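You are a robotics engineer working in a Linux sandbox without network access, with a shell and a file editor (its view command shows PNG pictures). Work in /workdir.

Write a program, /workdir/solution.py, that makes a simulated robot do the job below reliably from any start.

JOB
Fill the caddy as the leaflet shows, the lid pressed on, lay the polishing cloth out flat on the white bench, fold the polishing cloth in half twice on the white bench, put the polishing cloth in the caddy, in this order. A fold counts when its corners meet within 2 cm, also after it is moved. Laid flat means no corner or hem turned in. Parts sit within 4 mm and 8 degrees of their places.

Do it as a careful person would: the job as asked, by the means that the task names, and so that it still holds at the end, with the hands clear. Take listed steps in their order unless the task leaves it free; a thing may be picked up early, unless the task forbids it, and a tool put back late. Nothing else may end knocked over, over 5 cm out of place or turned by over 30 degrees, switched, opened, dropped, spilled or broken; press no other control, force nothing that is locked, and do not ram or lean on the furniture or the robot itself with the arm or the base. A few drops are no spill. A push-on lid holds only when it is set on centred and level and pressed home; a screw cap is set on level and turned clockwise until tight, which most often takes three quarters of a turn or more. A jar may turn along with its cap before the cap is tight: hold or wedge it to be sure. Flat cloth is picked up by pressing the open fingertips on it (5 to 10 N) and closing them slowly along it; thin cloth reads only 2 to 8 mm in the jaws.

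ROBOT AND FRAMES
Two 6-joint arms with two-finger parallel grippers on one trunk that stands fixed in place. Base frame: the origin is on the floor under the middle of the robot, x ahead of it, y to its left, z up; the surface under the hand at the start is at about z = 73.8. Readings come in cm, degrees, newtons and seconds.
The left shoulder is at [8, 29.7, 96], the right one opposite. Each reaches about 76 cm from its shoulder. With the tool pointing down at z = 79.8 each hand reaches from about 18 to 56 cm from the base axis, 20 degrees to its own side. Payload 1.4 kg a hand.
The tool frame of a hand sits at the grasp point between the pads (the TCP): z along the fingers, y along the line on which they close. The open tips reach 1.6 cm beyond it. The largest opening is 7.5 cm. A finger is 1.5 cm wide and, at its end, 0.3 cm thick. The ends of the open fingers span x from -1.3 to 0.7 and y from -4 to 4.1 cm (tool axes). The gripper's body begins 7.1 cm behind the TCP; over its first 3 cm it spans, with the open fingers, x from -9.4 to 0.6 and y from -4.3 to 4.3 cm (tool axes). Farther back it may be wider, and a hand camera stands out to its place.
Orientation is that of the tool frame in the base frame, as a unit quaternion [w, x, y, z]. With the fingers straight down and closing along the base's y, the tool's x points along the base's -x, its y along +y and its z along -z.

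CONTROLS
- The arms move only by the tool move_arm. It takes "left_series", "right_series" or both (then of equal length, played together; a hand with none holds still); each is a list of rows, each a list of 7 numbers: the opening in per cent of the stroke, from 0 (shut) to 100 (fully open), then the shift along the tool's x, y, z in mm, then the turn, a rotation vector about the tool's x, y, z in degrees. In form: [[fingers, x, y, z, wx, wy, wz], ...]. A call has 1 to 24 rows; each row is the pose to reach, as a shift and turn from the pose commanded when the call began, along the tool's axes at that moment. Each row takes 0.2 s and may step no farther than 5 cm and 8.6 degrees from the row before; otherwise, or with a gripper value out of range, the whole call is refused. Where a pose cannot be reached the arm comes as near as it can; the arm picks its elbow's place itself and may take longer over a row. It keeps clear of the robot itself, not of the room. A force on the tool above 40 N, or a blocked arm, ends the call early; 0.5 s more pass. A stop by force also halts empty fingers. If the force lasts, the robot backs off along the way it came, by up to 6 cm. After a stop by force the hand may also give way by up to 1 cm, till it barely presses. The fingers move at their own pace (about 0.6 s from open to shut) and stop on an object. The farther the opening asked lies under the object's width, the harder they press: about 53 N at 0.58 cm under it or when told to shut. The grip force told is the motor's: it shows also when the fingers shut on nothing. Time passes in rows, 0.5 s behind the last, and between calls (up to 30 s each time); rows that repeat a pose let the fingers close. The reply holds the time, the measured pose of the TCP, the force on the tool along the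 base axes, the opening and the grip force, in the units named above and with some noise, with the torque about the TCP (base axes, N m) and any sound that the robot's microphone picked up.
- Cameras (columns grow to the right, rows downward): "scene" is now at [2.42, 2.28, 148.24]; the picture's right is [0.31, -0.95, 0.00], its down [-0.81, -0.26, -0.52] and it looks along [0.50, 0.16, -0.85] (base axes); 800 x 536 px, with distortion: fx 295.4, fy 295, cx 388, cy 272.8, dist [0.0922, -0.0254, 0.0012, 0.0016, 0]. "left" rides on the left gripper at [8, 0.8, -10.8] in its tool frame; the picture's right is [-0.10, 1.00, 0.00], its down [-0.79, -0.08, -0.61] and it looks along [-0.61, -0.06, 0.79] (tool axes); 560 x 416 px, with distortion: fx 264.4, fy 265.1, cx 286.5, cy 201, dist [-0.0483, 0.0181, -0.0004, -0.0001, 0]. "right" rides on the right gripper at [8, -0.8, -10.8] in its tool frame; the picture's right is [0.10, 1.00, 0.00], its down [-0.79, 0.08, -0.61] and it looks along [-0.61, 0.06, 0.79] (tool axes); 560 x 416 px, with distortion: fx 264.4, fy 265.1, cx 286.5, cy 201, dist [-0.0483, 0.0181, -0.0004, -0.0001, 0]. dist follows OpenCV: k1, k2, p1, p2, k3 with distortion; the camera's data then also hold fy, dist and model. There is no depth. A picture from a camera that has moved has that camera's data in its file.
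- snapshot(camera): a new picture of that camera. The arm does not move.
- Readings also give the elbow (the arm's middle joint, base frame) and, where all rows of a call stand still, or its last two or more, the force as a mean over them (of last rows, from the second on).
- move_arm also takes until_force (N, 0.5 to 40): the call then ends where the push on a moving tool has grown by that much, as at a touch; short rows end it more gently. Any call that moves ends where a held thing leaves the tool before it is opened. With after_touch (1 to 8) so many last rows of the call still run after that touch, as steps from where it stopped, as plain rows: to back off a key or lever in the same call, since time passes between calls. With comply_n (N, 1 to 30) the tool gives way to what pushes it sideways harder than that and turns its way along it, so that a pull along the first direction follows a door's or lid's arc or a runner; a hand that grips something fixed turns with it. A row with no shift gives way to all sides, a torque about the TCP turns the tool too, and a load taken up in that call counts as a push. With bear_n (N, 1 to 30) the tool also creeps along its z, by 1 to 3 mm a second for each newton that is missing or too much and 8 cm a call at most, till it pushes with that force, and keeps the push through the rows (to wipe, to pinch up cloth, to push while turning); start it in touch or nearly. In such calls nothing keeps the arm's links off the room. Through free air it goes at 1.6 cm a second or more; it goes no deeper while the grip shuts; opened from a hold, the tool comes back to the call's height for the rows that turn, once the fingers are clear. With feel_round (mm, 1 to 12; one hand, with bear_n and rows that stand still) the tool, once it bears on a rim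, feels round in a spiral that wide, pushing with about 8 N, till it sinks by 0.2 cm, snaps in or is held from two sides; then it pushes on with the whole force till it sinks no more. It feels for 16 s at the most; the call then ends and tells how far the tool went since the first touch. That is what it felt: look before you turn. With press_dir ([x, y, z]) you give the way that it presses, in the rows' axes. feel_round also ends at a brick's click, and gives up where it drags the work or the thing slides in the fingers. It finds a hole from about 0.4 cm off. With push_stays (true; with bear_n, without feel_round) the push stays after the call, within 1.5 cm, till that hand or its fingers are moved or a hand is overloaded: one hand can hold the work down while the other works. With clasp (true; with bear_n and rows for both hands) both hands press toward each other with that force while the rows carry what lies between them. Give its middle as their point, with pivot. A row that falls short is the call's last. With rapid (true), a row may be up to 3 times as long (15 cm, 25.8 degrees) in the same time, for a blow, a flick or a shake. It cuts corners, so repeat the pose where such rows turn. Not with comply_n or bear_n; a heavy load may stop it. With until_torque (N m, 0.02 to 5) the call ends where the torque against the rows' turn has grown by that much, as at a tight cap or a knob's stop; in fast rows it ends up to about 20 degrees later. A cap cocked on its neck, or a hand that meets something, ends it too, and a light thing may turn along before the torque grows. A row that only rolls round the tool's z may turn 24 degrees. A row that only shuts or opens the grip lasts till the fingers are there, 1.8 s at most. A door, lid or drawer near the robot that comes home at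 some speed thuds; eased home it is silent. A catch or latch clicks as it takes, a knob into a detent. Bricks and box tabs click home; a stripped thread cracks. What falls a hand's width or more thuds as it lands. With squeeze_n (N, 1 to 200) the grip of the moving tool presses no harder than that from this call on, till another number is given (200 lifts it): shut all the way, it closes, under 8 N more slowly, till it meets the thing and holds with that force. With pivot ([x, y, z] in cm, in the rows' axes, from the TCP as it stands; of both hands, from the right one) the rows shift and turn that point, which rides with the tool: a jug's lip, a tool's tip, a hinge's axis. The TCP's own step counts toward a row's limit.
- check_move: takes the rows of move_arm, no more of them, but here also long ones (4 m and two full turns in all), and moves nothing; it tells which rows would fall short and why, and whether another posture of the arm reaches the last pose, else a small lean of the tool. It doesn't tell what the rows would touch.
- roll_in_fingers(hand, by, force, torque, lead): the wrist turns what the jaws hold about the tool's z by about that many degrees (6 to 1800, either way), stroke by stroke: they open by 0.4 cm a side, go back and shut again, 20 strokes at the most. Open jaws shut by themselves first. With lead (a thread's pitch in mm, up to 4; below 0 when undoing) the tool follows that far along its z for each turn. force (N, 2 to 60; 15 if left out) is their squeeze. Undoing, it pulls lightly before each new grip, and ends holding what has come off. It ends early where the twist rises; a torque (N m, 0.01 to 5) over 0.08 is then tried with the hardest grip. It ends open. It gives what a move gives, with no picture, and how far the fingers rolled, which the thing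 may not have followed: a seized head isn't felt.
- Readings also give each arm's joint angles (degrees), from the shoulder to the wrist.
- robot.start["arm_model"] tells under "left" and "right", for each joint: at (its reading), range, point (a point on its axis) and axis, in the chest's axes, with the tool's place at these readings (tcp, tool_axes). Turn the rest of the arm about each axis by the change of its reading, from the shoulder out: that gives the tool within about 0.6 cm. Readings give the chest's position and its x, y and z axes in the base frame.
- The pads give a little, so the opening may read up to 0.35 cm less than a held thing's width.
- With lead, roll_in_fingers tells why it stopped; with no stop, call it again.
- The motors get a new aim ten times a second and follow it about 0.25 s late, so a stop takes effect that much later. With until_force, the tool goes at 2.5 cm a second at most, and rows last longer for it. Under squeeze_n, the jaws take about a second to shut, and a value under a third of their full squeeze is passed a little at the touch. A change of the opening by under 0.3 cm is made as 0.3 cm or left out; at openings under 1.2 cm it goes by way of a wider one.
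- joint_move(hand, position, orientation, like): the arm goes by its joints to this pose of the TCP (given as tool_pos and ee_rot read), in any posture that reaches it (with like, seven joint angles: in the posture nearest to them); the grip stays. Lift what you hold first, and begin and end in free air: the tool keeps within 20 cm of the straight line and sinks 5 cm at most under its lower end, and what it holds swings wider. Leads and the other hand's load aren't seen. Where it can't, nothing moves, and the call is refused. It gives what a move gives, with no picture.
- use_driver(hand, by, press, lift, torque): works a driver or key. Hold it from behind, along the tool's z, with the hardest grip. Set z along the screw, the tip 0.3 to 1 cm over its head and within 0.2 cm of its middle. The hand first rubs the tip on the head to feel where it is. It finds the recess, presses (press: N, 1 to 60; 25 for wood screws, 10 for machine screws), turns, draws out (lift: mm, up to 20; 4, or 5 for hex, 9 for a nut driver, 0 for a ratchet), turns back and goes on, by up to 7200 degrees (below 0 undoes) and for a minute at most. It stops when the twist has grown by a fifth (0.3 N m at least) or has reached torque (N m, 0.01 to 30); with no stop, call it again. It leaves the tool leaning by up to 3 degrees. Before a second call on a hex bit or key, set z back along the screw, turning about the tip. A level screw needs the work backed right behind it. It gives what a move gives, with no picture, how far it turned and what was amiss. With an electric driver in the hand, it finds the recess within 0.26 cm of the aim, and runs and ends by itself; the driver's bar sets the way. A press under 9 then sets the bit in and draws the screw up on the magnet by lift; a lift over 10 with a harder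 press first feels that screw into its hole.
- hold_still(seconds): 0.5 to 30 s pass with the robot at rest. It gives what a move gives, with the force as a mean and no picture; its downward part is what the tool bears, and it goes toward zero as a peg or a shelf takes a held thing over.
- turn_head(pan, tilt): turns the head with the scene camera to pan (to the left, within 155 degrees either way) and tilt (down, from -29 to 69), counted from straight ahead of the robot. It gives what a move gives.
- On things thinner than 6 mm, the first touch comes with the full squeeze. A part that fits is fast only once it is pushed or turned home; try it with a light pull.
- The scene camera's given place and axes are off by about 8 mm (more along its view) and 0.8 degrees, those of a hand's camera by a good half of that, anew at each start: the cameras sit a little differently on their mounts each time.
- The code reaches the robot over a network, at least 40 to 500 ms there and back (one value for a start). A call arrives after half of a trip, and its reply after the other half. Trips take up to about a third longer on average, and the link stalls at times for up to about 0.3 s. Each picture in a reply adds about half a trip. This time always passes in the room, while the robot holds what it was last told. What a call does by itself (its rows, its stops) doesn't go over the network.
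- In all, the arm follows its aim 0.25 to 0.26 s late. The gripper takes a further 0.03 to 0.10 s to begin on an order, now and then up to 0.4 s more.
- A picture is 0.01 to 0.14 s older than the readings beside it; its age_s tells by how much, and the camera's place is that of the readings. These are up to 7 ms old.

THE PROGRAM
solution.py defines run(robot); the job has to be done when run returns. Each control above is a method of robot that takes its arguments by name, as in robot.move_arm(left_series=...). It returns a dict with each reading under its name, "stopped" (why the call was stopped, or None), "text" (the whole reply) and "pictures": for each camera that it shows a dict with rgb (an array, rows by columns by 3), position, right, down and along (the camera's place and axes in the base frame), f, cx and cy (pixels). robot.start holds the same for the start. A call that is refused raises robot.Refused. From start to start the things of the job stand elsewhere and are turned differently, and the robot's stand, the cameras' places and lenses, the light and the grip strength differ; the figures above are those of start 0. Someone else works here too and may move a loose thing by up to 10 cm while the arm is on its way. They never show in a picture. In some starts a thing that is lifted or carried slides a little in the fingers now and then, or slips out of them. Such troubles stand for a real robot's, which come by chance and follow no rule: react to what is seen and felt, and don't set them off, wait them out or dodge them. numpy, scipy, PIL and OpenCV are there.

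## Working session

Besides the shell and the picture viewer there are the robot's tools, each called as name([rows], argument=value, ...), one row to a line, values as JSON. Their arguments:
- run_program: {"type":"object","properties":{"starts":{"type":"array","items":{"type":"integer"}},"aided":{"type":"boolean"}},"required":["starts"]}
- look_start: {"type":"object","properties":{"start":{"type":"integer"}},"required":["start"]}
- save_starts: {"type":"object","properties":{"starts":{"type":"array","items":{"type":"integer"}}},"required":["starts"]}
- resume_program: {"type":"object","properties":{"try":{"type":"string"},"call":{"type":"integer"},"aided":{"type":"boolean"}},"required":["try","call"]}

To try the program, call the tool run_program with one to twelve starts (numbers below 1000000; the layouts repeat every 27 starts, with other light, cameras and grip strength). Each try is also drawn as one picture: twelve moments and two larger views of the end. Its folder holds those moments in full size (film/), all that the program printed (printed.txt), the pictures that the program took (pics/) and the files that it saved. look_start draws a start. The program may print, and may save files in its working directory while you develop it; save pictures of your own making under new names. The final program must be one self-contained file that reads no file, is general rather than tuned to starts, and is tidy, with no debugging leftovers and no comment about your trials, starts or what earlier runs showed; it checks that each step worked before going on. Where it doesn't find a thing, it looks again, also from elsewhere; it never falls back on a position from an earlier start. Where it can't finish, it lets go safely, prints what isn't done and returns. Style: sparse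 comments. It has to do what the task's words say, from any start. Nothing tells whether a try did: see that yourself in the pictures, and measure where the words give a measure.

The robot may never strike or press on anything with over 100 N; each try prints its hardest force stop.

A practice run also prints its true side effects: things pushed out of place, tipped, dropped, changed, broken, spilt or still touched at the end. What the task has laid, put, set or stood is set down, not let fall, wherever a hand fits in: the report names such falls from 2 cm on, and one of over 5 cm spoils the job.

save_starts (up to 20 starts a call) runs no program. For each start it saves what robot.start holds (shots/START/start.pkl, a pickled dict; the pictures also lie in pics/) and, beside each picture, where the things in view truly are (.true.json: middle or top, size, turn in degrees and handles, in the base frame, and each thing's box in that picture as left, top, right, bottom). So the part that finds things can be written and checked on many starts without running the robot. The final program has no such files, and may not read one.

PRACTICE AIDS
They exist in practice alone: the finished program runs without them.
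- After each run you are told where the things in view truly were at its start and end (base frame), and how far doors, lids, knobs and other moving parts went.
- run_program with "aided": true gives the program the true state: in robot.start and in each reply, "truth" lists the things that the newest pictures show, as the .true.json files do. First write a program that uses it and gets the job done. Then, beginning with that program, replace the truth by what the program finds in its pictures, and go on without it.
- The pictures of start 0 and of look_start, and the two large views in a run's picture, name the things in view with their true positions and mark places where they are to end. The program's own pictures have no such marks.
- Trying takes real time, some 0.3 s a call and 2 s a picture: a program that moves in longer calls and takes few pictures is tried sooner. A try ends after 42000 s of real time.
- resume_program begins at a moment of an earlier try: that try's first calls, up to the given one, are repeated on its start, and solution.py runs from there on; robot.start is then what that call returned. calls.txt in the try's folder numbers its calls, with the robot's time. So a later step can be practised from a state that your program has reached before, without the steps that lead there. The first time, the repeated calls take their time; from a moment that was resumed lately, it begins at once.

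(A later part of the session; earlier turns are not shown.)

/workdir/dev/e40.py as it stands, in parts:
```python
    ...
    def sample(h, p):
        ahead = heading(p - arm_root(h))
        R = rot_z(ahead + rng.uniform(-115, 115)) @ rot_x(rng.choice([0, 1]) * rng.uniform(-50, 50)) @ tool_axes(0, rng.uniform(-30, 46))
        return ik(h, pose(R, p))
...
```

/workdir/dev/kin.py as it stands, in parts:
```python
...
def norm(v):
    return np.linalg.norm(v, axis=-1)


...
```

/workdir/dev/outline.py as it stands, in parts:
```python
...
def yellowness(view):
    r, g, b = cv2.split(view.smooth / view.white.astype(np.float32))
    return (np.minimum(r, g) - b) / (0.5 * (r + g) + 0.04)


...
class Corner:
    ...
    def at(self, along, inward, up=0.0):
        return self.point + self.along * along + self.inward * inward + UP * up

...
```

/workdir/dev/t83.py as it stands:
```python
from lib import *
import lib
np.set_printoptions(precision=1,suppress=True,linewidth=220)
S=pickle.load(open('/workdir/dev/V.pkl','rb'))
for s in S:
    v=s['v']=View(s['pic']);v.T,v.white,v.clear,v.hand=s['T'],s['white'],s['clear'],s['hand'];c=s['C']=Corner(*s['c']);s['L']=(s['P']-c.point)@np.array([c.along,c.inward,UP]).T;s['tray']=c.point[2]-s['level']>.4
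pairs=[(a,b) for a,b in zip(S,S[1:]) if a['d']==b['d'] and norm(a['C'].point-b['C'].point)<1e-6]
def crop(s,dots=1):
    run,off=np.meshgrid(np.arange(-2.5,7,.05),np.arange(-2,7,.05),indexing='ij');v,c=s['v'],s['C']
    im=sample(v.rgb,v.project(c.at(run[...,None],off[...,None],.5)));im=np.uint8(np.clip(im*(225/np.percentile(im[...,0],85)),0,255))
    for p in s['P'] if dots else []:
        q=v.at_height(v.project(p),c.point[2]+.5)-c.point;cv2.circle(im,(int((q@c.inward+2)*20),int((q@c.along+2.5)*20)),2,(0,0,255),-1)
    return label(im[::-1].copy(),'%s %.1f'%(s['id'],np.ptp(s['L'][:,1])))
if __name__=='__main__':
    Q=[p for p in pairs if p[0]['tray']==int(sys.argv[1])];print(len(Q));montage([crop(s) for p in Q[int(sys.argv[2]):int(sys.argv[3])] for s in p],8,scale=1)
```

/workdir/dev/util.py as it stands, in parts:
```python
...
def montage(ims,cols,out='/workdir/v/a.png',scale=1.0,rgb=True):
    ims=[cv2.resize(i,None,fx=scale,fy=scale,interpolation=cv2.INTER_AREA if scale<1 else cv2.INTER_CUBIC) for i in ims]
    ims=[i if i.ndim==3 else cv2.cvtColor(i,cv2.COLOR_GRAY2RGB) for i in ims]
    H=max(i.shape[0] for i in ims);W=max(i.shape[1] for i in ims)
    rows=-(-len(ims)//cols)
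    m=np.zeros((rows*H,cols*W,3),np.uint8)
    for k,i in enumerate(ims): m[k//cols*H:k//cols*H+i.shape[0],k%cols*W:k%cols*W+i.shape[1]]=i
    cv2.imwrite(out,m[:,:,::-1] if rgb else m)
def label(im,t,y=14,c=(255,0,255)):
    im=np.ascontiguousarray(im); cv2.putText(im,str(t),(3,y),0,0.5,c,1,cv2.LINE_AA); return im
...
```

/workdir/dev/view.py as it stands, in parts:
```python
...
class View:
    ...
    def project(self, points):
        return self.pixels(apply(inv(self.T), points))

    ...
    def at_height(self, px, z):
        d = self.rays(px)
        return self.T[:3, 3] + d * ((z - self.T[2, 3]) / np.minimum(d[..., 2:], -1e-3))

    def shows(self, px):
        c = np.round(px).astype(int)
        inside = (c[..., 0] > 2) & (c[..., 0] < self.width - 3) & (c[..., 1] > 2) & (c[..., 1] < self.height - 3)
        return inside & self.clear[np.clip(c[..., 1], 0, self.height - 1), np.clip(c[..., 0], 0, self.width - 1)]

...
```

```bash
cd /workdir/dev && cat hands.py
```

```text
# ---------------------------------------------------------------- pinching and carrying cloth

PINCH_TILTS = (0, 12, -12, 24, 35, -24, 46, -35)
LEAST_GAP = 0.07
MARGIN = 1.1
BANK = 50
WIDE = 7.0
FARTHEST = 80
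BENCH_FRICTION = 1.1


def lowest_tip(R):
    """From the TCP to where the shut fingers would touch the bench."""
    tips = FINGER_OUTLINE[2:5] * [1, 0, 1] @ R.T
    weight = np.exp((tips[:, 2].min() - tips[:, 2]) / 0.25)
    return np.r_[(weight @ tips / weight.sum())[:2], tips[:, 2].min()]


def stance_at(point, azimuth, tilt=0.0, bank=0.0):
    return np.r_[point, azimuth, tilt, bank]


def moved(stance, shift):
    return np.r_[stance[:3] + shift, stance[3:]]


def banked(stance, bank):
    return np.r_[stance[:5], bank]


def gone_along(stance, corner, found):
    """The stance, gone along with a corner to where that was found."""
    offset = stance[:3] - corner.point
    point = found.at(offset @ corner.along, offset @ corner.inward)
    return np.r_[point[:2], stance[2], stance[3] + wrap(heading(found.inward) - heading(corner.inward)), stance[4:]]


def drawn_back(stance):
    """From where the hand's camera has the spot in view."""
    return moved(stance, (UP - toward(stance[3]) * np.tan(np.radians(max(stance[4], 0)))) * 5.5)


def withdrawn(stance, outward):
    return moved(stance, outward * 3.8 + UP * 2.0) * [1, 1, 1, 1, 1, 0.7]


def drag_at(corner):
    """The force with which a fingertip sweeps toward a corner, for each newton that it presses."""
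    return BENCH_FRICTION * unit(0.27 * corner.inward - corner.along) - UP


class Sweep(namedtuple("Sweep", "start end aside bite bank short low thickness dislike width pointed hand tilt", defaults=[None, False, None, 0])):
    """A grip that leaves no kink: the lower finger slides along a hem, toward a corner, and gradually under it."""

    def stance(self, corner, along, inward, height, bank):
        point = corner.at(along, inward, height)
        ahead = heading(point - arm_root(self.hand))
        return stance_at(point, ahead + wrap(heading(corner.along) - ahead), self.tilt, bank * corner.spin)

    def opened(self, corner, along, inward, height, bank, gap=WIDE):
        """With the tip of the lower finger at this place."""
        slope = np.radians(bank)
        return self.stance(corner, along, inward + np.cos(slope) * gap / 2, height + np.sin(slope) * (gap / 2 + 0.3), bank)

    def watching(self, corner):
        return self.stance(corner, *((4, -1) if self.width else (-1, 0)), 0, 0)

    def closing(self, corner, gap):
        rise = 1 - 0.7 * gap / WIDE
        return self.opened(corner.pointed() if self.pointed else corner, self.aside,
                           self.bite * np.sqrt(1 + self.pointed) + 0.3 * rise, rise, self.bank, gap)

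    def course(self, corner, bank=15, shares=(0, 0.12, 0.42, 0.75, 1)):
        way = [self.opened(corner, self.start + share * (self.end - self.start), np.interp(share, (0.05, 1), (-0.5, self.bite)),
                           np.interp(share, (0.75, 1), (0, 0.2)), np.interp(share, (0.45, 0.95), (bank, self.bank))) for share in shares]
        return way + [self.closing(corner, WIDE)]

    def holding(self, corner, back, rise, bank):
        """With the held hem over a corner's hem, or some way inward of it and higher."""
        return self.stance(corner.pointed() if self.pointed else corner, self.aside, self.short + back, self.low + rise, bank)


class Pincher(Packer):
    """Works with stances: the fingertips' place, then the tool's azimuth, tilt and bank."""

    def __init__(self, robot):
        super().__init__(robot)
        self.stance, self.wary = {}, 0.0

    def clash(self, between):
        return 0.4 * max(0, 4 + self.wary - between) ** 2 if between > 1.5 else np.inf

    def reach(self, hand, stance):
        """Joint readings for a stance, and how far the fingers have to lean outward to get there."""
        ahead = heading(stance[:3] - arm_root(hand))
        axes = rot_z(np.clip(stance[3] - ahead, -118, 118)) @ rot_x(stance[5]) @ tool_axes(0, stance[4])

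        def leaning(lean):
            R = rot_z(ahead) @ rot_y(-lean) @ axes
            T = pose(R, stance[:3] - lowest_tip(R))
            q = self.solve(hand, T, False)
            slack = np.minimum(q - JOINT_MIN, JOINT_MAX - q)[1:5].min()
            return q, 0.0 if slack > 2.5 else 0.01 + norm((self.world.tool(hand, q) - T)[:3, 3])

        misses = {}
        for lean in range(0, 100, 8):
            q, misses[lean] = leaning(lean)
            if not misses[lean]:
                for less in (4, 2, 1) if lean else ():
                    nearer, miss = leaning(lean - less)
                    q, lean = (q, lean) if miss else (nearer, lean - less)
                return q, lean
        lean = min(misses, key=misses.get)
        return leaning(lean)[0], lean if misses[lean] < 0.1 else np.inf

    def tips(self, hand):
        tool = self.tool(hand)
        return tool[:3, 3] + lowest_tip(tool[:3, :3])

    def eased(self, hand, stance):
        """The stance, banked away from the robot so that it needs less of a lean."""
        away, best = np.sign(left_of(toward(stance[3])) @ (stance[:3] - arm_root(hand))), (np.inf, stance)
        for change in range(0, 64, 4):
            if change < best[0]:
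                trial = banked(stance, stance[5] + away * change)
                best = min(best, (change + 2.5 * self.reach(hand, trial)[1], trial), key=by_score)
        return best[1]

    def strain(self, hand, way, exact):
        """How awkward it is for an arm to pass through these stances, the first ones with no lean. Also gives its balls."""
        qs, cost, inward = [], 0.0, np.sign(way[-1][5]) * left_of(toward(way[-1][3]))
        for stance in [*way, withdrawn(way[-1], -inward)]:
            q, lean = self.reach(hand, stance)
            low = stance[2] < self.world.level + 3.5
            twisted = max(abs(stance[3] - heading(stance[:3] - arm_root(hand))), abs(q[5]) + 2, 100) - 100
            if np.isinf(lean) or (low and twisted > 23) or (len(qs) < exact and lean > 3):
                return np.inf, None
            qs.append(q)
            cost += (lean / (35 if low else 200)) ** 2 + (twisted / (25 if low else 60)) ** 2
        if way[-1][5]:
            fingers = fk(hand, qs[-2])[:3, 2]
            cost += (max(0, abs(way[-1][5]) - np.degrees(np.arctan2(fingers @ inward, -fingers[2]))) / 12) ** 1.5
        room = self.room(hand, qs, 1.5 if way[-1][5] else 4.0, skip=[OTHER[hand], "cloth"]).min()
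        if exact > 1:
            room = min(room, *self.room(hand, qs[:exact], WIDE, skip=[OTHER[hand], "cloth"]))
            cost += self.reach(hand, way[-1])[1] / 5
        if exact:
            hovering = self.reach(hand, drawn_back(way[0]))[0]
            cost += 3 * max(0, -self.room(hand, [hovering], 4.0, skip=[OTHER[hand], "cloth"])[0])
        return (cost + 6 * max(0, 1 + self.wary / 2 - room), [arm_balls(hand, q) for q in qs]) if room > 0.2 else (np.inf, None)

    def choose(self, ways, leeway, pinching=True, flip=0.0, passing=()):
        """Turns each hand within the leeway, and tilts it, so that its way can be gone. Gives (cost, ways)."""
        found = {}
        for hand, way in ways.items():
            way, found[hand] = np.array(way), []
            if norm((way[:, :3] - arm_root(hand)) * LEVEL).max() > FARTHEST:
                return np.inf, None
            roll = way[0, 3] - heading(way[0, :3] - arm_root(hand))
            trials = [(2 * (off / leeway) ** 2 + ((tilt - way[0, 4]) / 45) ** 2 + flip * turn / 180 + (BANK - bank) / 9, off, turn, tilt, bank)
                      for off in np.linspace(-leeway, leeway, 9 if leeway > 30 else 5) for turn in (0, 180)[:1 + pinching]
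                      for tilt in PINCH_TILTS for bank in (BANK, 40, 30, 15)[:4 if way[-1, 5] else 1]]
            for cost, off, turn, tilt, bank in sorted(trials):
                azimuths = way[:, 3] + (wrap(roll + off + turn) - roll if pinching else off)
                banks = np.r_[way[0, 5], np.clip(way[1:, 5], -bank, bank)] * (-1 if turn else 1)
                trial = np.c_[way[:, :3], azimuths, [tilt] * len(way), banks]
                strain, balls = self.strain(hand, trial, pinching)
                strain += max([self.clash(apart(balls[0], other)) for other in passing if balls], default=0)
                if strain < np.inf:
                    found[hand].append((cost + strain, {hand: trial}, balls))
                if len(found[hand]) >= (4 if passing else 16 * len(ways)):
                    break
            if not found[hand]:
                return np.inf, None
        if len(ways) == 1:
            return min(found[hand], key=by_score)[:2]
        best = (np.inf, None)
        for a, b in sorted(itertools.product(*found.values()), key=lambda pair: pair[0][0] + pair[1][0]):
            if a[0] + b[0] < best[0]:
                best = min(best, (a[0] + b[0] + self.clash(min(map(apart, a[2], b[2]))), {**a[1], **b[1]}), key=by_score)
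        return best

    def carry(self, ways, step=2.0, free=False):
        """Takes the hands together through their stances."""
        rows = {hand: [] for hand in ways}
        for goals in zip(*ways.values()):
            changes = np.array([goal - self.stance[hand] for hand, goal in zip(ways, goals)])
            count = int(max(norm(changes[:, :3]).max() / step, np.abs(changes[:, 3:]).max() / 6)) + 1
            for hand, goal in zip(ways, goals):
                between = np.linspace(self.stance[hand], goal, count + 1)[1:]
                rows[hand] += [(self.reach(hand, stance)[0], self.grip[hand]) for stance in between]
                self.stance[hand] = goal
        for hand, series in rows.items() if free else []:
            before, (last, grip) = series[-2][0] if len(series) > 1 else self.q[hand], series.pop()
            series += [(before + share * (last - before), grip) for share in (0.45, 0.8, 1)]
        for _ in range(3):
            why = self.follow(rows, free)
            if not why or "left the tool" not in why:
                break
            done = np.argmin(sum(norm(np.array([q for q, _ in rows[hand]]) - self.q[hand]) for hand in ways))
            rows = {hand: series[done:] for hand, series in rows.items()}
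        for hand in ways if why else []:
            self.stance[hand] = np.r_[self.tips(hand), self.stance[hand][3:]]
        return why

    def hover(self, hand, stance, opening):
        self.stance[hand] = drawn_back(stance)
        if self.travel(hand, self.reach(hand, self.stance[hand])[0], opening):
            self.wary = min(self.wary + 1.5, 4.5)
            raise Slip(f"the {hand} hand didn't get to the cloth")

    def touch(self, hand, stance, force):
        """Sets the fingertips down and presses on."""
        self.carry({hand: [moved(stance, UP * 3), moved(stance, UP * 1.4)]}, 1.2, free=True)
        dbg("touch", self, hand, self.tips(hand) - self.stance[hand][:3])
        if norm((self.tips(hand) - stance[:3]) * LEVEL) > 0.2:
            self.carry({hand: [moved(stance, UP * 1.1)]}, free=True)
        self.carry({hand: [stance]}, 0.5)
        for _ in range(3):
            q = self.reach(hand, stance)[0]
            self.play({hand: [(self.pushing(hand, q, -UP * force), self.grip[hand])] * 2})
            sunk = stance[2] - self.tips(hand)[2]
            if sunk < 0.2:
                break
            stance = moved(stance, -UP * sunk)
        dbg("touch", self, hand, self.tips(hand) - self.stance[hand][:3])

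    def bear(self, rows, force, **options):
        """Presses on through each hand's rows of (stance, opening)."""
        return self.play({hand: [(self.pushing(hand, self.reach(hand, stance)[0], -UP * force), gap) for stance, gap in series]
                          for hand, series in rows.items()}, **options)

    def pinch(self, stances, inward, grip):
        """The outer finger pushes the cloth's edge up against the inner one; then the jaws shut in the air."""
        def closing(stance, gap):
            return moved(stance, inward * (opening - gap) / 2)

        opening = grip.bite + MARGIN
        for hand, stance in stances.items():
            self.touch(hand, stance, grip.force)
        for gap in np.linspace(opening, grip.half, 5)[1:]:
            for _ in range(3):
                if not self.bear({hand: [(closing(stance, gap), gap)] * 2 for hand, stance in stances.items()}, grip.force, squeeze_n=8):
                    break
        dbg("half", self, stances)
        stances = {hand: closing(stance, grip.half) for hand, stance in stances.items()}
        self.stance.update(stances)
        self.carry({hand: [moved(stance, (UP + inward * 0.75) * grip.lift)] for hand, stance in stances.items()}, 1.0)
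        self.play({hand: [(self.order[hand], 0.0)] * 2 for hand in stances})
        self.carry({hand: [moved(stance, UP * 2 + inward * 1.5)] for hand, stance in stances.items()}, 1.0)
        dbg("pinch", self, stances)

    def climbed(self, hand):
        """How much of the lower finger's end the cloth hides."""
        view, tool, run = self.look(hand), self.tool(hand), np.arange(0, 3.5, 0.1)
        pad = np.c_[0.6 + 0 * run, -np.sign(tool[2, 1]) * (WIDE / 2 + 0.05 + 0.08 * run), 1.55 - run]
        return 0.1 * np.sum(sample(yellowness(view), view.project(apply(tool, pad))) > 0.3)

    def wedging(self, grip, corner):
        """Near 1, the drag bends the arm down as much as the bench bends it up, and the fingertip jams."""
        q = self.reach(grip.hand, grip.course(corner)[3])[0]
        rise = jacobian(grip.hand, q)[2]
        return 1 + (rise @ self.give(grip.hand, q, drag_at(corner))) / (rise @ self.give(grip.hand, q, UP))

    def sweep(self, grip, corner, bank, press, least):
        hand, start = grip.hand, grip.course(corner, bank)[0]
        self.grip[hand] = WIDE
        self.touch(hand, start, 4)
        corner = corner.shifted(UP * (self.tips(hand)[2] - start[2]))
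        shares = np.linspace(0, 1, 22)
        *stroke, end = grip.course(corner, bank, shares)
        push = np.outer(np.interp(shares, (0.75, 1), (press, 0)), drag_at(corner))
        if self.follow({hand: [(self.reach(hand, stance)[0], WIDE) for stance in stroke]}, False, {hand: push}):
            return
        self.stance[hand] = stroke[-1]
        self.carry({hand: [end]}, 0.5)
        climbed = self.climbed(hand)
        dbg("tell", self, "under", hand, corner)
        if climbed >= least:
            self.follow({hand: [(self.reach(hand, grip.closing(corner, gap))[0], gap) for gap in np.linspace(WIDE, 1, 13)]}, False)
            self.stance[hand] = grip.closing(corner, 0)
            self.follow({hand: [(self.reach(hand, self.stance[hand])[0], 0.0)] * 3}, False, squeeze_n=8)
            self.jaws(hand, 0.0)
        dbg("sweep", self, hand, bank, self.gap(hand), float(climbed))

    def has_cloth(self, hand):
        return self.grip[hand] == 0 and self.gap(hand) > LEAST_GAP

    def let_go(self, hands, outward, opening=4.0):
        """Opens the jaws and draws them off the cloth's edge."""
        self.play({hand: [(self.order[hand], opening)] * 2 for hand in hands})
        ends = {hand: withdrawn(self.stance[hand], outward) for hand in hands}
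        self.carry({hand: [end, np.r_[moved(end, UP * 5 - outward * 2)[:5], 0]] for hand, end in ends.items()}, 1.0)

    def vantage(self, hands, eyes, point, passing=()):
        """Takes a hand's camera to the best of these (cost, place), to look at a point. Gives that hand, if any."""
        best = (10, None, None)
        for hand, (cost, eye), turn, dip in itertools.product(hands, eyes, (0, 25, -25, 50, -50), (13, 21)):
            ray = unit(point - eye)
            ahead, aside, up = rot_z(-heading(ray) - turn) @ ray
            R = tool_axes(heading(ray) + turn, np.degrees(np.arctan2(ahead, -up)) - dip)
            q = self.solve(hand, pose(R, eye - R @ self.world.mount(hand)[:3, 3])) if abs(aside) < 0.45 and cost < best[0] else None
            room = 0 if q is None else self.room(hand, [q], STROKE, skip=[OTHER[hand], "cloth"])[0]
            if room > 1.5:
                cost += max(0, 1.5 - self.distance(np.linspace(point + UP, eye, 30), ["cloth"]).min()) + max(0, 3 - room)
                cost += abs(turn) / 100 + (q[5] / 120) ** 2 + np.abs(q - self.q[hand]).max() / 200
                cost += max([self.clash(apart(arm_balls(hand, q), arm_balls(OTHER[hand], other))) for other in passing], default=0)
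                best = min(best, (cost, hand, q), key=by_score)
        _, hand, q = best
        dbg("watch", self, best[0])
        if hand:
            self.park([] if passing else [OTHER[hand]], passing=[q])
            with contextlib.suppress(Blocked):
                return None if self.travel(hand, q, STROKE) else hand

    def make_way(self, ways):
        for hand, way in ways.items() if len(ways) == 1 else []:
            self.park([OTHER[hand]], passing=[self.reach(hand, stance)[0] for stance in way])
```

```bash
cd /workdir/dev && cat rig.py job.py
```

```text
# ---------------------------------------------------------------- looking and moving

class Rig(Arms):
    """The arms and cameras in the room; poses here are true ones, as far as the pictures tell."""

    def __init__(self, robot):
        super().__init__(robot)
        views = {hand: View(robot.snapshot(camera=hand)["pictures"][hand]) for hand in HANDS}
        self.world = World({hand: inv(fk(hand, self.q[hand])) @ views[hand].told for hand in HANDS})
        self.world.q = self.q
        self.white = {}
        self.heap = np.zeros((0, 3))
        self.fingers_seen = {}
        for hand, view in views.items():
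            view.hand, view.q = hand, self.q[hand]
            self.fingers_seen[hand] = self.gap(hand) > 7 and self.world.observe_fingers(view, self.gap(hand)) > 0.7

    @property
    def bench(self):
        return self.world.place("bench")

    def tool(self, hand):
        return self.world.tool(hand, self.q[hand])

    def solve(self, hand, T, strict=True):
        q = ik(hand, T, strict)
        if q is None:
            return None
        q = q - self.world.joint_error(hand, q)
        if strict and ((q < JOINT_MIN) | (q > JOINT_MAX)).any():
            return None
        return np.clip(bent(q, JOINT_MIN[2]), JOINT_MIN, JOINT_MAX)

    def at_rest(self, hand, view):
        before, self.q[hand] = self.q[hand], ik(hand, view.told @ inv(self.world.mounts[hand]), False)
        return row_share(hand, before, self.q[hand]) < 0.04

    def look(self, hand=None):
        camera = hand or "scene"
        for _ in range(4):
            view = View(self.robot.snapshot(camera=camera)["pictures"][camera])
            if not hand or self.at_rest(hand, view):
                break
        view.hand = hand
        if hand:
            view.q = self.q[hand]
            self.world.arm_moved(hand, view.q)
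            if not self.fingers_seen[hand] and self.gap(hand) > 4 and not self.world.riders(hand):
                self.fingers_seen[hand] = self.world.observe_fingers(view, self.gap(hand)) > 0.7
        view.T = self.world.camera(view)
        back = inv(view.T)
        hidden = view.hull(apply(back, SHELF.corners + SHELF_AT), 3) & (hand is None)
        for other in HANDS:
            for points in gripper_parts(self.gap(other)):
                hidden |= view.hull(apply(back @ self.tool(other), points), 4)
            q = self.q[other] + self.world.joint_error(other, self.q[other])
            for a, b, radius in limbs(other, q) if other != hand else []:
                hidden |= view.hull(apply(back, np.vstack([a + BALL * (radius + 0.7), b + BALL * (radius + 0.7)])), 3)
        view.clear = ~hidden
        if "bench" in self.world.slot:
            self.balance(view)
        dbg("look", self, view)
        return view

    def balance(self, view):
        white, weight = bench_white(view, self.bench, ~self.cover(view, "bench"))
        total, sum_ = self.white.get(view.hand, (1e-3, 1e-3 * np.percentile(view.smooth, 70, axis=(0, 1))))
        self.white[view.hand] = total, sum_ = total + weight, sum_ + weight * white
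        view.white = sum_ / total

    def cover(self, view, name):
        """The pixels in which other things stand before this one."""
        def far(thing):
            return norm(self.world.place(thing)[:2, 3] - view.T[:2, 3])

        mask = np.zeros_like(view.clear)
        for other, on in self.world.on.items():
            if other in (name, "leaflet", self.world.on.get(name)) or self.world.on.get(name) in HANDS:
                continue
            if name in ("bench", "caddy") or on in HANDS or far(other) < far(name) - 1:
                mask |= view.hull(apply(inv(view.T) @ self.world.place(other), SHAPES[other].corners), 2)
        return mask

    def observe(self, view, name, need=0.5, commit=True):
        clear = view.clear
        edge_maps(view)
        view.clear = clear & ~self.cover(view, name)
        support = self.world.observe(view, name, need, commit)
        dbg("observe", self, view, name, support)
        view.clear = clear
        return support

    def in_sight(self, view, name):
        px = view.project(apply(self.world.place(name), np.vstack([P for _, P, _ in SHAPES[name].skin()])))
        return (view.shows(px) * (sample(np.float32(self.cover(view, name)), px) < 0.5)).mean()

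    def distance(self, points, skip=(), low=0.0):
        """From points to the walls and to whatever stands on the bench."""
        local = apply(inv(self.bench), points)
        room = np.minimum(BENCH_HALF[0] - local[..., 0], BENCH_HALF[1] - local[..., 1]) - 1.0
        beside = local[..., 1] + BENCH_HALF[1]
        room = np.minimum(room, np.maximum(beside + 1, local[..., 2] - 4))
        room = np.minimum(room, np.maximum(beside + 12, local[..., 2] - 19))
        for name in self.world.on:
            if name in skip or self.world.on[name] in HANDS:
                continue
            local = apply(inv(self.world.place(name)), points)
            if name == "leaflet":
                top = LEAFLET_FACE[2]
                before = local @ unit([-top[2], 0, top[0]])
                room = np.minimum(room, np.max([before, np.abs(local[..., 1]) - top[1], local[..., 2] - top[2]], 0) - 1)
            else:
                if name == "caddy":
                    in_tray = TRAY_HALF - np.abs(local - TRAY_MIDDLE)[..., :2].max(-1)
                    local[..., 2] += low + np.clip(in_tray, 0, CADDY_TOP - CADDY_FLOOR)
                near = (local[..., 2] ** 2 < 400) & (norm(local[..., :2]) < SHAPES[name].radius + 8)
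                room[near] = np.minimum(room[near], SHAPES[name].distance(local[near]))
        if len(self.heap) and "cloth" not in skip:
            room = np.minimum(room, spatial.cKDTree(self.heap).query(points, distance_upper_bound=11)[0] - 2.5)
        return np.minimum(room, 8)

    def rooms(self, hand, qs, gap, load=None, skip=()):
        """Free space round the arm and its load, for each set of joint readings: to things, the trunk and the other arm."""
        qs = [q + self.world.joint_error(hand, q) for q in qs]
        local = np.vstack(gripper_parts(gap))
        grounded = local[:, 2] > -2
        if load is not None:
            local, grounded = np.vstack([local, load]), np.r_[grounded, np.ones(len(load), bool)]
        balls = [limb_balls(hand, q) for q in qs]
        points = np.array([np.vstack([b, apply(fk(hand, q), local)]) for q, (b, _) in zip(qs, balls)])
        radii = np.r_[balls[0][1], np.zeros(len(local))]
        low = 1.3 * np.r_[0 * balls[0][1], grounded]
        things = (np.minimum(self.distance(points, skip, low), points[..., 2] - self.world.level + low) - radii).min(1)
        outer, size = points[:, 15:], radii[15:] + np.where(radii[15:] == CAMERA_SIZE, 4.0, 1.5)
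        own = np.minimum(SHELF.distance(outer - SHELF_AT), norm(outer - arm_root(hand) + UP * 2) - 6) - size
        own = np.minimum(own.min(1), (norm(points[..., :2] - [-2, 0]) - radii).min(1) - 6)
        other, between = OTHER[hand], np.full(len(qs), 8.0)
        if other not in skip:
            centres, sizes = limb_balls(other, self.q[other])
            jaws = apply(fk(other, self.q[other]), np.vstack(gripper_parts(self.gap(other)))[::3])
            balls = np.c_[np.vstack([centres, jaws]), np.r_[sizes, np.ones(len(jaws))]]
            between = [apart(np.c_[P, radii], balls) - 3.5 for P in points]
        return np.c_[things, own, between]

    def room(self, *arguments, **options):
        return self.rooms(*arguments, **options).min(1)

    def load(self, hand):
        for name in self.world.riders(hand):
            return apply(inv(self.tool(hand)) @ self.world.place(name), SHAPES[name].corners)
        return None

    def line(self, hand, goal, step=2.0, start=None, ease=True):
        """Joint readings along a straight way."""
        start = self.tool(hand) if start is None else start
        d = untwist(inv(start) @ goal)
        length = max(norm(d[:3]) / step, norm(d[3:]) / (2.2 * step), 0.01)
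        t = np.linspace(0, 1, int(np.ceil(length)) + 1)[1:]
        if ease:
            t = np.r_[t[:-1], 1 - 0.25 * t[0], 1]
        return [self.solve(hand, blend(start, goal, k), False) for k in t]

    def go(self, hand, qs, grip=None, **options):
        grip = self.grip[hand] if grip is None else grip
        return self.follow({hand: [(q, grip) for q in qs]}, **options)

    def glide(self, hand, goal, step=1.5, grip=None, **options):
        return self.go(hand, self.line(hand, goal, step), grip, **options)

    def jaws(self, hand, grip, rows=2, **options):
        return self.play({hand: [(self.order[hand], grip)] * rows}, **options)

    def detours(self, hand, ends):
        """Ways by the joints between two sets of readings, from the lowest to the most roundabout."""
        for out in (0, 9):
            for height, draw_in in ((0, 0), (8, 0), (12, 0), (16, 0), (20, 0), (25, 0), (25, 0.3), (34, 0.3)):
                sides = []
                for q in ends:
                    T = self.world.tool(hand, q)
                    up = shifted(T, UP * max(0, self.world.level + height - T[2, 3]) + [out * (T[0, 3] < 32), 0, 0])
                    sides.append([q] + self.line(hand, up, 1.5, T, False))
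                middle = through(sides[0][-1], sides[1][-1])
                middle += np.outer(np.sin(np.linspace(0, np.pi, len(middle))), [0, -110, 60, 0, 0, 0]) * draw_in
                yield np.vstack([sides[0], middle, sides[1][::-1]])
        dice = np.random.default_rng(0)
        for _ in range(80 * (not self.world.riders(hand))):
            yield through(ends[0], *(0.8 * a + 0.2 * b + dice.normal(0, 18, 6) for a, b in (ends, ends[::-1])), ends[1])

    def route(self, hand, goal, gap, load=None, skip=()):
        """The first way to the goal that has room to spare, else the one with most room."""
        ends = [self.q[hand], goal]
        tight = self.rooms(hand, ends, gap, load, skip)
        best = (-np.inf, None)
        for way in self.detours(hand, ends):
            way = np.clip([bent(q, JOINT_MIN[2]) for q in way], JOINT_MIN, JOINT_MAX)
            tips = np.array([fk(hand, q)[:3, 3] for q in way])
            allowed = np.min([tight[k] + 0.15 * norm(tips - tips[-k])[:, None] - 0.3 for k in (0, 1)], 0)
            spare = (self.rooms(hand, way, gap, load, skip) - np.minimum(allowed, 1.8)).min()
            if spare > best[0]:
                best = (spare, way)
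            if spare > 0:
                break
        dbg("route", self, hand, len(best[1]), best[0], tight.min(1))
        if best[0] < -1.6:
            raise Blocked(f"the {hand} arm has no free way")
        return thinned(hand, best[1], 0.82 if self.synced[hand] and best[0] > 0 else 0.4)

    def travel(self, hand, goal, grip=None, load=None, skip=()):
        """Takes a hand to a pose, or to joint readings, round whatever is in its way."""
        goal = goal if goal.ndim == 1 else self.solve(hand, goal, False)
        load = self.load(hand) if load is None else load
        for _ in range(4):
            why = self.go(hand, self.route(hand, goal, max(self.gap(hand), grip or 0), load, skip), grip)
            if not why and not self.synced[hand] and self.room(hand, [self.q[hand]], self.gap(hand), load)[0] > 1.5:
                self.sync(hand)
            if not why or not why.startswith("short"):
                return why
            # Held off by the robot's own body: lifting the wrist frees the camera.
            self.go(hand, [np.clip(self.q[hand] - [0, 0, 0, 24, 0, 0], JOINT_MIN - 2, JOINT_MAX)])
        return why

    def hides(self, hand, q, watch):
        """The share of the watched points that the arm hides from the head."""
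        eye = np.array([2.0, 0.0, 148.0])
        centres, radii = limb_balls(hand, q)
        centres = np.vstack([centres, apply(fk(hand, q), [[-3, 0, -6], [0, 0, -1]])]) - eye
        aside = norm(np.cross(unit(watch - eye)[:, None], centres)) - np.r_[radii, 7, 5]
        return (aside.min(1) < 2.5).mean()

    def park(self, hands=HANDS, watch=None, passing=()):
        """Draws arms back to where they hide least of the watched points, and let the other arm pass."""
        if watch is None:
            watch = plane_grid(self.bench @ pose(p=[-13, 0, 0]), (20, 45), 5).reshape(-1, 3)
        for hand in hands:
            qs = [np.array([heading(self.bench[:3, 0]) + SIDE[hand] * turn, *bend, 0, 0])
                  for turn in (-60, -25, -10, 5, 25, 50, 80) for bend in ((-48, 100, 80), (-45, 130, 50), (15, 85, 55))]
            qs = [q for q in qs if abs(q[0]) < JOINT_MAX[0]]
            room = self.room(hand, qs, STROKE, skip=[OTHER[hand]])
            cost = [20 * self.hides(hand, q, watch) + max(0, 5 - free) + 0.004 * np.abs(q - self.q[hand]).max()
                    + 0.5 * (q[1] > 0) for q, free in zip(qs, room)]
            for other in passing:
                cost += np.maximum([7 - apart(arm_balls(hand, q), arm_balls(OTHER[hand], other)) for q in qs], 0)
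            for k in np.argsort(cost)[:3]:
                with contextlib.suppress(Blocked):
                    if np.abs(qs[k] - self.q[hand]).max() < 5 or not self.travel(hand, qs[k]):
                        break


def through(*stops):
    return np.vstack([np.linspace(a, b, int(np.abs(b - a).max() / 2) + 2) for a, b in zip(stops, stops[1:])])


def thinned(hand, way, pace=0.82):
    """As few of the joint readings as make rows of a good length, with a soft end."""
    kept = [way[0]]
    for q, following in zip(way[1:], way[2:]):
        if row_share(hand, kept[-1], following) > pace:
            kept.append(q)
    return kept[1:] + [0.25 * kept[-1] + 0.75 * way[-1], way[-1]]


# ---------------------------------------------------------------- the job

def run(robot):
    rig = Folder(robot)
    undone = list(PARTS) + ["cloth"]
    try:
        rig.find_room()
        for hand in HANDS:
            rig.calibrate(hand)
        for name in PARTS:
            rig.fit(name)
            dbg("stage", rig, name)
            undone.remove(name)
        rig.pack_cloth()
        undone.remove("cloth")
    except (Trouble, robot.Refused) as trouble:
        print(f"Stopped, as {trouble}. Not packed: {', '.join(undone)}.")
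        with contextlib.suppress(Trouble, robot.Refused):
            rig.unload()
            rig.put_down()
    if "bench" in rig.world.slot:
        rig.park()
    dbg("end", rig)
```

```bash
cd /workdir/dev && python t83.py 1 0 20
```

```text
16
```

View /workdir/v/a.png

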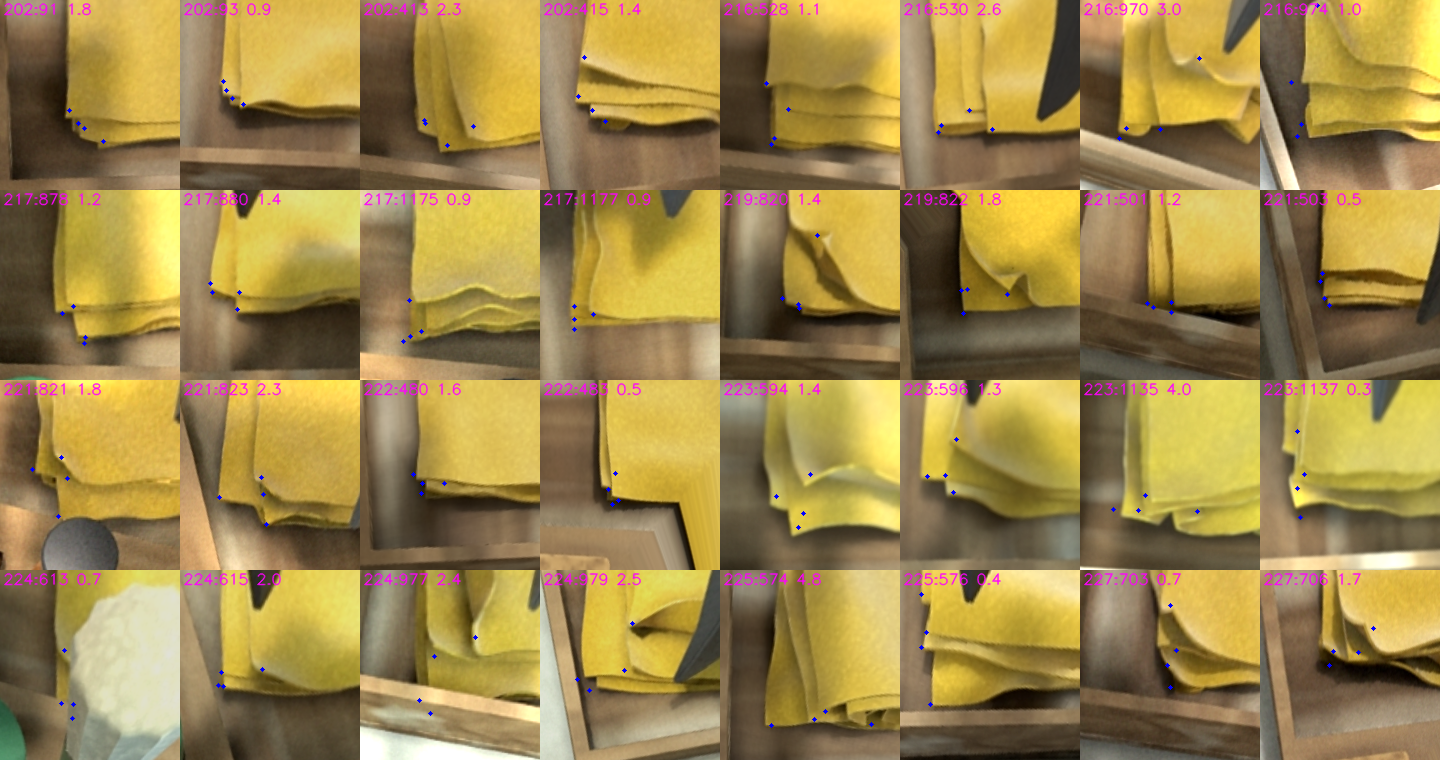

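```bash
cd /workdir/dev && cat > t84.py <<'E'
from t83 import *
import time
CELL=.05
def strokes(n,angles): return [ (lambda k:k/k.sum())(ndimage.rotate(np.pad(np.ones((n,1)),((0,0),(n//2,n//2))),a,reshape=False,order=1)) for a in angles]
def lines_of(im,n=21):
    fine=ndimage.gaussian_filter(im,1.2,order=(0,1))-ndimage.gaussian_filter(im,(1.2,4),order=(0,1))
    return np.max([np.abs(cv2.filter2D(fine,-1,k)) for k in strokes(n,range(-32,33,8))],0)
def prep(s):
    v,c=s['v'],s['C']
    run,off=np.meshgrid(np.arange(-3,9,CELL),np.arange(-3,9,CELL),indexing='ij')
    px=v.project(c.at(run[...,None],off[...,None],.5))
    known=ndimage.binary_erosion(v.shows(px),iterations=10,border_value=1)
    rich=sample(yellowness(v),px)
    full=np.percentile(rich[known],85)
    cloth=ndimage.binary_opening(rich>0.68*full,iterations=3)
    rgb=sample(np.float32(v.rgb),px)
    s.update(known=known,rich=rich,full=full,cloth=cloth,rgb=rgb,px=px)
    q=np.array([v.at_height(v.project(p),c.point[2]+.5)-c.point for p in s['P']]);s['Q']=(np.c_[q@c.along,q@c.inward]+3)/CELL
def show(s,over):
    im=s['rgb'];im=np.uint8(np.clip(im*(225/np.percentile(im[...,0],85)),0,255)).copy()
    im[~s['known']]//=2
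    for m,col in over: im[m]=col
    for r,o in s['Q']: cv2.circle(im,(int(o),int(r)),2,(0,0,255),-1)
    return im[10:200,10:200][::-1].copy()
if __name__=='__main__':
    Q=[s for p in pairs if p[0]['tray']==int(sys.argv[1]) for s in p];ims=[]
    for s in Q:
        prep(s);c=s['cloth'];inner=ndimage.binary_erosion(c,iterations=6)&s['known']
        L=np.log(s['rgb'].sum(2)+20)
        a,b=lines_of(L),lines_of(L.T).T
        a/=max(np.median(a[inner]),.0025);b/=max(np.median(b[inner]),.0025)
        ims.append(label(show(s,[(c&~ndimage.binary_erosion(c),(255,255,255)),((a>3.5)&inner,(255,0,0)),((b>3.5)&inner,(0,160,0))]),s['id']))
    montage(ims,8,scale=1)
E
python t84.py 1
```

```text
(no output)
```

View /workdir/v/a.png

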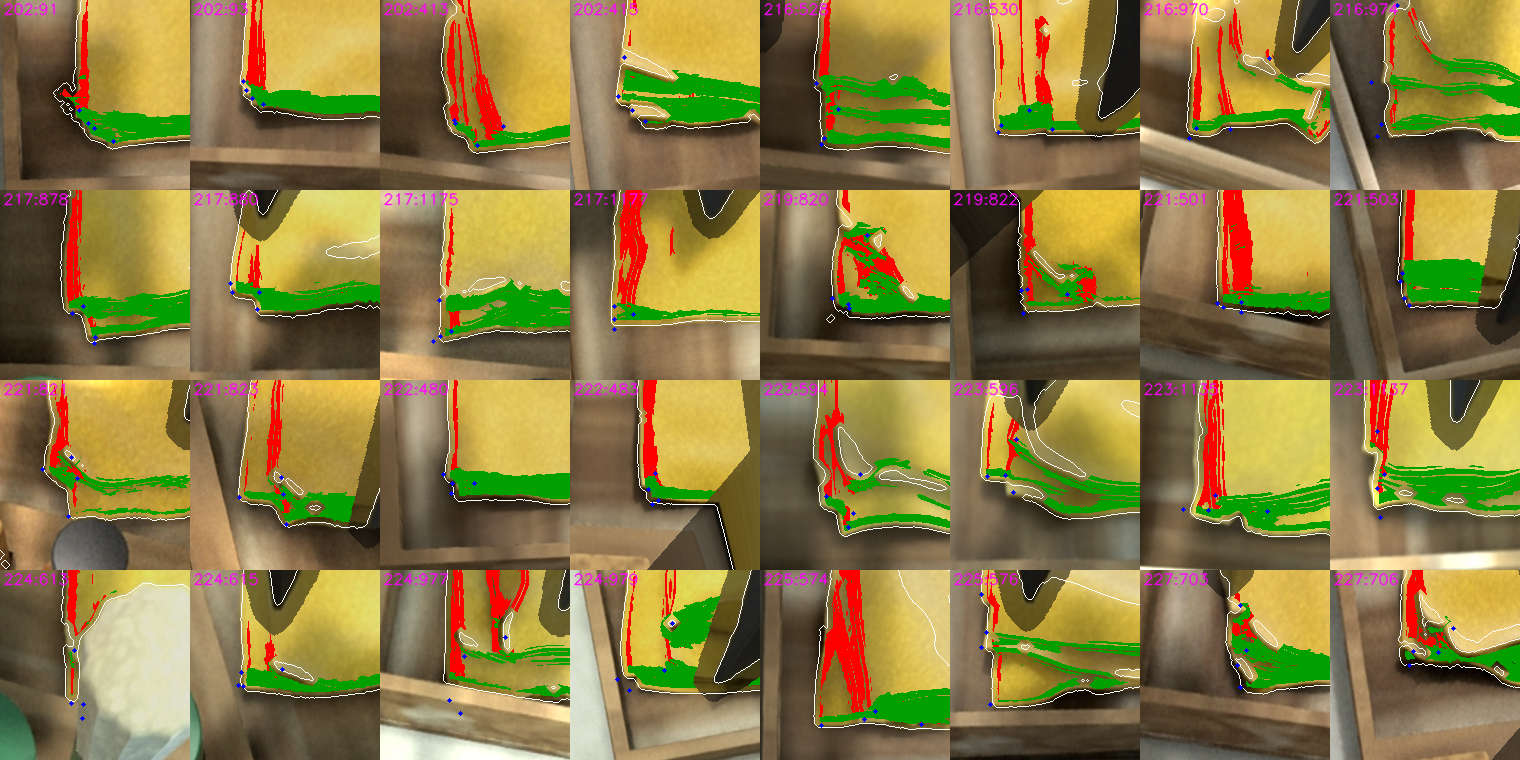

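```bash
cd /workdir/dev && cat > t85.py <<'E'
from t84 import *
def feats(s,TH=4,DEEP=3.2,SL=0.27):
    v,c=s['v'],s['C']
    run,off=np.meshgrid(np.arange(-3,9,CELL),np.arange(-3,9,CELL),indexing='ij')
    if 'a' not in s:
        prep(s);known=s['known']
        bright=s['rgb'][...,:2].min(2)-s['rgb'][...,2]
        rough=ndimage.binary_opening((s['rich']>0.6*s['full'])&(bright>0.3*np.percentile(bright[known],85)),iterations=3)
        lab,n=ndimage.label(rough);cloth=ndimage.binary_fill_holes(lab==np.argmax(np.bincount(lab.ravel())[1:])+1)
        cloth=np.logical_or.accumulate(cloth,0)&np.logical_or.accumulate(cloth,1)
        inner=ndimage.binary_erosion(cloth,iterations=7)&known
        L=np.log(s['rgb'].sum(2)+20)
        w=ndimage.binary_erosion(cloth,iterations=4)&known
        idx=ndimage.distance_transform_edt(~w,return_distances=False,return_indices=True);L=np.where(w,L,ndimage.gaussian_filter(L[tuple(idx)],3))
        a,b=lines_of(L),lines_of(L.T).T
        a/=max(np.median(a[inner]),.0025);b/=max(np.median(b[inner]),.0025)
        s.update(a=a,b=b,cloth=cloth,inner=inner)
    cloth,inner,known=s['cloth'],s['inner'],s['known']
    P=np.c_[run[cloth&known],off[cloth&known]]
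    ut=lambda w:P[np.argmin(P@w)]
    tip=ut([1,1]);P=P[np.abs(P-tip).max(1)<3.5]
    side,front=ut([SL*1.5,1]),ut([1,SL])
    x0,y0=side[1],front[0]
    A=(s['a']>TH)&inner&(run<y0+DEEP)&(off<x0+4.5);B=(s['b']>TH)&inner&(run<y0+6)&(off<x0+2.5)
    def big(M):
        lab,n=ndimage.label(M,np.ones((3,3)));return M&(np.bincount(lab.ravel())>30)[lab]
    A,B=big(A),big(B)
    s.update(A=A,B=B,pts=(side,tip,front))
    return np.array([front[1]-x0,off[A].max(initial=x0)-x0,side[0]-y0,run[B].max(initial=y0)-y0])
def tru(s): P=s['P'];return max(norm((p-q)[:2]) for p in P for q in P),max(norm(p-q) for p in P for q in P)
if __name__=='__main__':
    R=[]
    for a,b in pairs:
        fa,fb=feats(a),feats(b);R.append((tru(a),a,b,fa,fb))
    for t,a,b,fa,fb in sorted(R,key=lambda r:r[0]):
        e=[(s['v'].T[:3,3]-s['C'].point)@s['C'].along for s in (a,b)]
        print('%9s'%a['id'],int(a['tray']),'xy %.1f 3d %.1f |'%t,'%.1f'%np.ptp(a['L'][:,1]),fa[:2],fb[2:],'| %.1f'%np.ptp(b['L'][:,1]),fb[:2],fa[2:],'| %.1f'%np.hypot(max(fa[0],fa[1]-.3),max(fb[0],fb[1]-.3)),np.round(e).astype(int))
    Q=[s for p in pairs if p[0]['tray']==int(sys.argv[1]) for s in p];ims=[]
    for s in Q[:40]:
        c=s['cloth'];M=np.zeros(c.shape,np.uint8)
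        for p in s['pts']: cv2.circle(M,(int((p[1]+3)/CELL),int((p[0]+3)/CELL)),4,1,1)
        ims.append(label(show(s,[(c&~ndimage.binary_erosion(c),(255,255,255)),(s['A'],(255,0,0)),(s['B'],(0,160,0)),(M>0,(0,255,255))]),s['id']))
    montage(ims,8,scale=1)
E
python t85.py 0
```

```text
  217:459 0 xy 1.0 3d 1.1 | 0.9 [0.1 1.2] [0.1 1.8] | 0.9 [0.1 4.5] [0.1 1.1] | 4.3 [-11 -11]
 217:1175 1 xy 1.1 3d 1.9 | 0.9 [0.1 1. ] [0.1 1.1] | 0.9 [0.1 1.6] [0.1 2.9] | 1.5 [-11  -6]
  217:837 0 xy 1.3 3d 1.3 | 0.8 [0.9 0.9] [0.9 5.2] | 1.2 [0.7 1.3] [0.6 1.7] | 1.4 [-11 -11]
  221:501 1 xy 1.3 3d 1.3 | 1.2 [0.3 1.7] [0.5 2.3] | 0.5 [0.4 2.4] [0.2 0.7] | 2.5 [-11 -11]
  227:663 0 xy 1.4 3d 3.1 | 0.9 [1.1 3.5] [0.1 3.6] | 1.3 [0.1 2. ] [0.5 3.9] | 3.7 [-11 -11]
 217:1134 0 xy 1.4 3d 2.1 | 1.3 [1.  1.9] [1.3 2.7] | 0.9 [0.9 0.8] [0.6 1.5] | 1.9 [-11 -11]
  216:914 0 xy 1.5 3d 1.5 | 1.4 [1.2 0.8] [1.1 1.6] | 0.6 [0.7 0.8] [0.9 1.5] | 1.5 [-11 -11]
  222:439 0 xy 1.5 3d 1.7 | 1.4 [0.7 0. ] [1.1 0.8] | 1.3 [1.3 0.5] [0.6 1.2] | 1.5 [-11 -11]
  222:480 1 xy 1.6 3d 1.6 | 1.6 [0.6 0. ] [0.7 0.8] | 0.5 [0.5 0.8] [0.9 1.2] | 0.8 [-12 -11]
  223:594 1 xy 1.6 3d 2.1 | 1.4 [1.2 2. ] [1.8 3.6] | 1.3 [3.7 1.8] [1.6 3.5] | 4.1 [-11 -11]
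  221:461 0 xy 1.7 3d 1.7 | 1.2 [0.7 1.7] [0.5 2.3] | 1.1 [0.8 0. ] [1. 0.] | 1.7 [-11 -11]
  224:574 0 xy 1.7 3d 3.0 | 1.3 [0.1 2. ] [0.1 3.6] | 1.7 [0.1 3.4] [0.1 4.1] | 3.6 [-11 -11]
  227:703 1 xy 1.7 3d 3.1 | 0.7 [1.5 1.9] [0.2 2.3] | 1.7 [0.2 3. ] [2.4 4.5] | 3.2 [-11 -11]
  217:878 1 xy 1.8 3d 1.8 | 1.2 [1.2 4. ] [1.  1.5] | 1.4 [1.4 1.5] [1.6 2.2] | 4.0 [-11 -11]
  218:520 0 xy 1.9 3d 2.0 | 1.6 [0.1 1.8] [0.1 2.1] | 1.1 [0.1 1.1] [0.1 1.5] | 1.8 [-11  -6]
   202:52 0 xy 2.0 3d 2.2 | 1.7 [1.6 0. ] [0.7 1.1] | 1.4 [0.8 1.7] [1.4 1.5] | 2.2 [-11 -11]
  218:816 0 xy 2.0 3d 2.0 | 2.0 [1.2 1.9] [1.2 2.2] | 0.8 [0.6 1.1] [0.7 1.4] | 1.8 [-11  -6]
   202:91 1 xy 2.1 3d 2.2 | 1.8 [1.7 0.9] [0.7 1.1] | 0.9 [0.9 1.1] [1.6 1.8] | 2.0 [-11 -11]
  224:613 1 xy 2.1 3d 2.7 | 0.7 [0.2 0. ] [0.3 1.5] | 2.0 [0.3 3.3] [0.2 0. ] | 3.1 [-11 -11]
  224:938 0 xy 2.1 3d 2.4 | 1.3 [0.9 1.9] [1.3 4.3] | 2.0 [1.9 2.9] [1.6 3.4] | 3.1 [-11 -11]
  219:781 0 xy 2.2 3d 3.6 | 1.8 [0.3 3.4] [0.3 4.7] | 1.6 [0.6 4.5] [0.2 6. ] | 5.2 [-11 -11]
  223:555 0 xy 2.2 3d 2.5 | 2.1 [1.3 3. ] [0.2 0.9] | 1.7 [0.2 3. ] [2.6 3.2] | 3.9 [-11 -11]
  225:909 0 xy 2.3 3d 2.3 | 2.3 [1.1 2.3] [0.6 2.9] | 0.3 [1.1 0. ] [1.2 1.4] | 2.3 [-11 -11]
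  219:820 1 xy 2.3 3d 2.7 | 1.4 [1.  3.8] [0.2 2.8] | 1.8 [0.2 3.7] [0.6 4.7] | 4.9 [-11   8]
  225:983 0 xy 2.4 3d 2.5 | 2.3 [1.3 0. ] [0.1 3. ] | 0.9 [0.1 0.3] [0.7 1.4] | 1.3 [-11 -11]
  202:413 1 xy 2.5 3d 2.8 | 2.3 [1.2 2.7] [1.3 3.3] | 1.4 [1.5 3.9] [1.3 0.9] | 4.4 [-11 -11]
  216:528 1 xy 2.6 3d 2.7 | 1.1 [0.2 0.5] [0.3 1.6] | 2.6 [0.3 2.9] [0.2 3.3] | 2.7 [-11 -11]
  221:821 1 xy 2.7 3d 2.7 | 1.8 [1.4 2.1] [1.4 2.6] | 2.3 [2.4 2.9] [2.4 3.5] | 3.2 [-11 -11]
  216:486 0 xy 2.7 3d 2.7 | 1.1 [0.2 2.6] [0.1 0.7] | 2.5 [0.1 2.8] [0.2 3.6] | 3.4 [-11 -11]
  216:970 1 xy 3.1 3d 4.6 | 3.0 [0.2 2.3] [0.3 3. ] | 1.0 [0.2 0. ] [0.2 0.7] | 2.1 [-11 -11]
  202:372 0 xy 3.1 3d 3.6 | 2.8 [1.4 3.3] [1.7 4. ] | 1.5 [1.6 0. ] [1.4 0. ] | 3.4 [-11 -11]
  221:782 0 xy 3.1 3d 3.1 | 2.5 [1.6 2.9] [2.  3.4] | 2.8 [2.2 2.9] [1.9 3.3] | 3.7 [-11 -11]
  224:977 1 xy 3.1 3d 3.5 | 2.4 [0.3 3.3] [0.7 3.7] | 2.5 [0.8 3.6] [0.2 2. ] | 4.5 [-10  -6]
 222:1062 0 xy 3.3 3d 3.6 | 3.2 [0.2 3.8] [0.3 4.5] | 0.6 [0.2 1.2] [0.2 1.6] | 3.6 [-11 -11]
 223:1093 0 xy 3.3 3d 3.3 | 3.0 [0.1 1.5] [0.2 2.7] | 1.5 [0.2 1.4] [0.1 1.8] | 1.7 [-11 -12]
  225:534 0 xy 3.8 3d 3.8 | 3.7 [2.4 1.4] [1.  1.8] | 0.9 [0.5 0.3] [0.9 1.4] | 2.5 [-11 -11]
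 218:1222 0 xy 3.9 3d 4.3 | 3.8 [0.1 4.1] [0.4 4.3] | 0.5 [0.3 2.4] [0.1 3.1] | 4.4 [-11 -11]
 218:1267 0 xy 3.9 3d 4.3 | 3.8 [0.1 4.4] [0.5 4.3] | 0.5 [0.3 2.3] [0.1 3.1] | 4.6 [-11 -11]
 218:1247 0 xy 3.9 3d 4.3 | 3.8 [0.3 3.6] [0.5 4.4] | 0.5 [0.3 2.4] [0.2 3.1] | 3.9 [-11 -11]
 223:1135 1 xy 4.0 3d 4.0 | 4.0 [0.2 3.1] [0.2 2.2] | 0.3 [0.2 0.7] [0.3 1.1] | 2.8 [-11 -11]
  225:574 1 xy 4.8 3d 4.9 | 4.8 [0.2 4.5] [0.1 3.8] | 0.4 [0.1 0. ] [0.2 0. ] | 4.2 [-11 -11]
```

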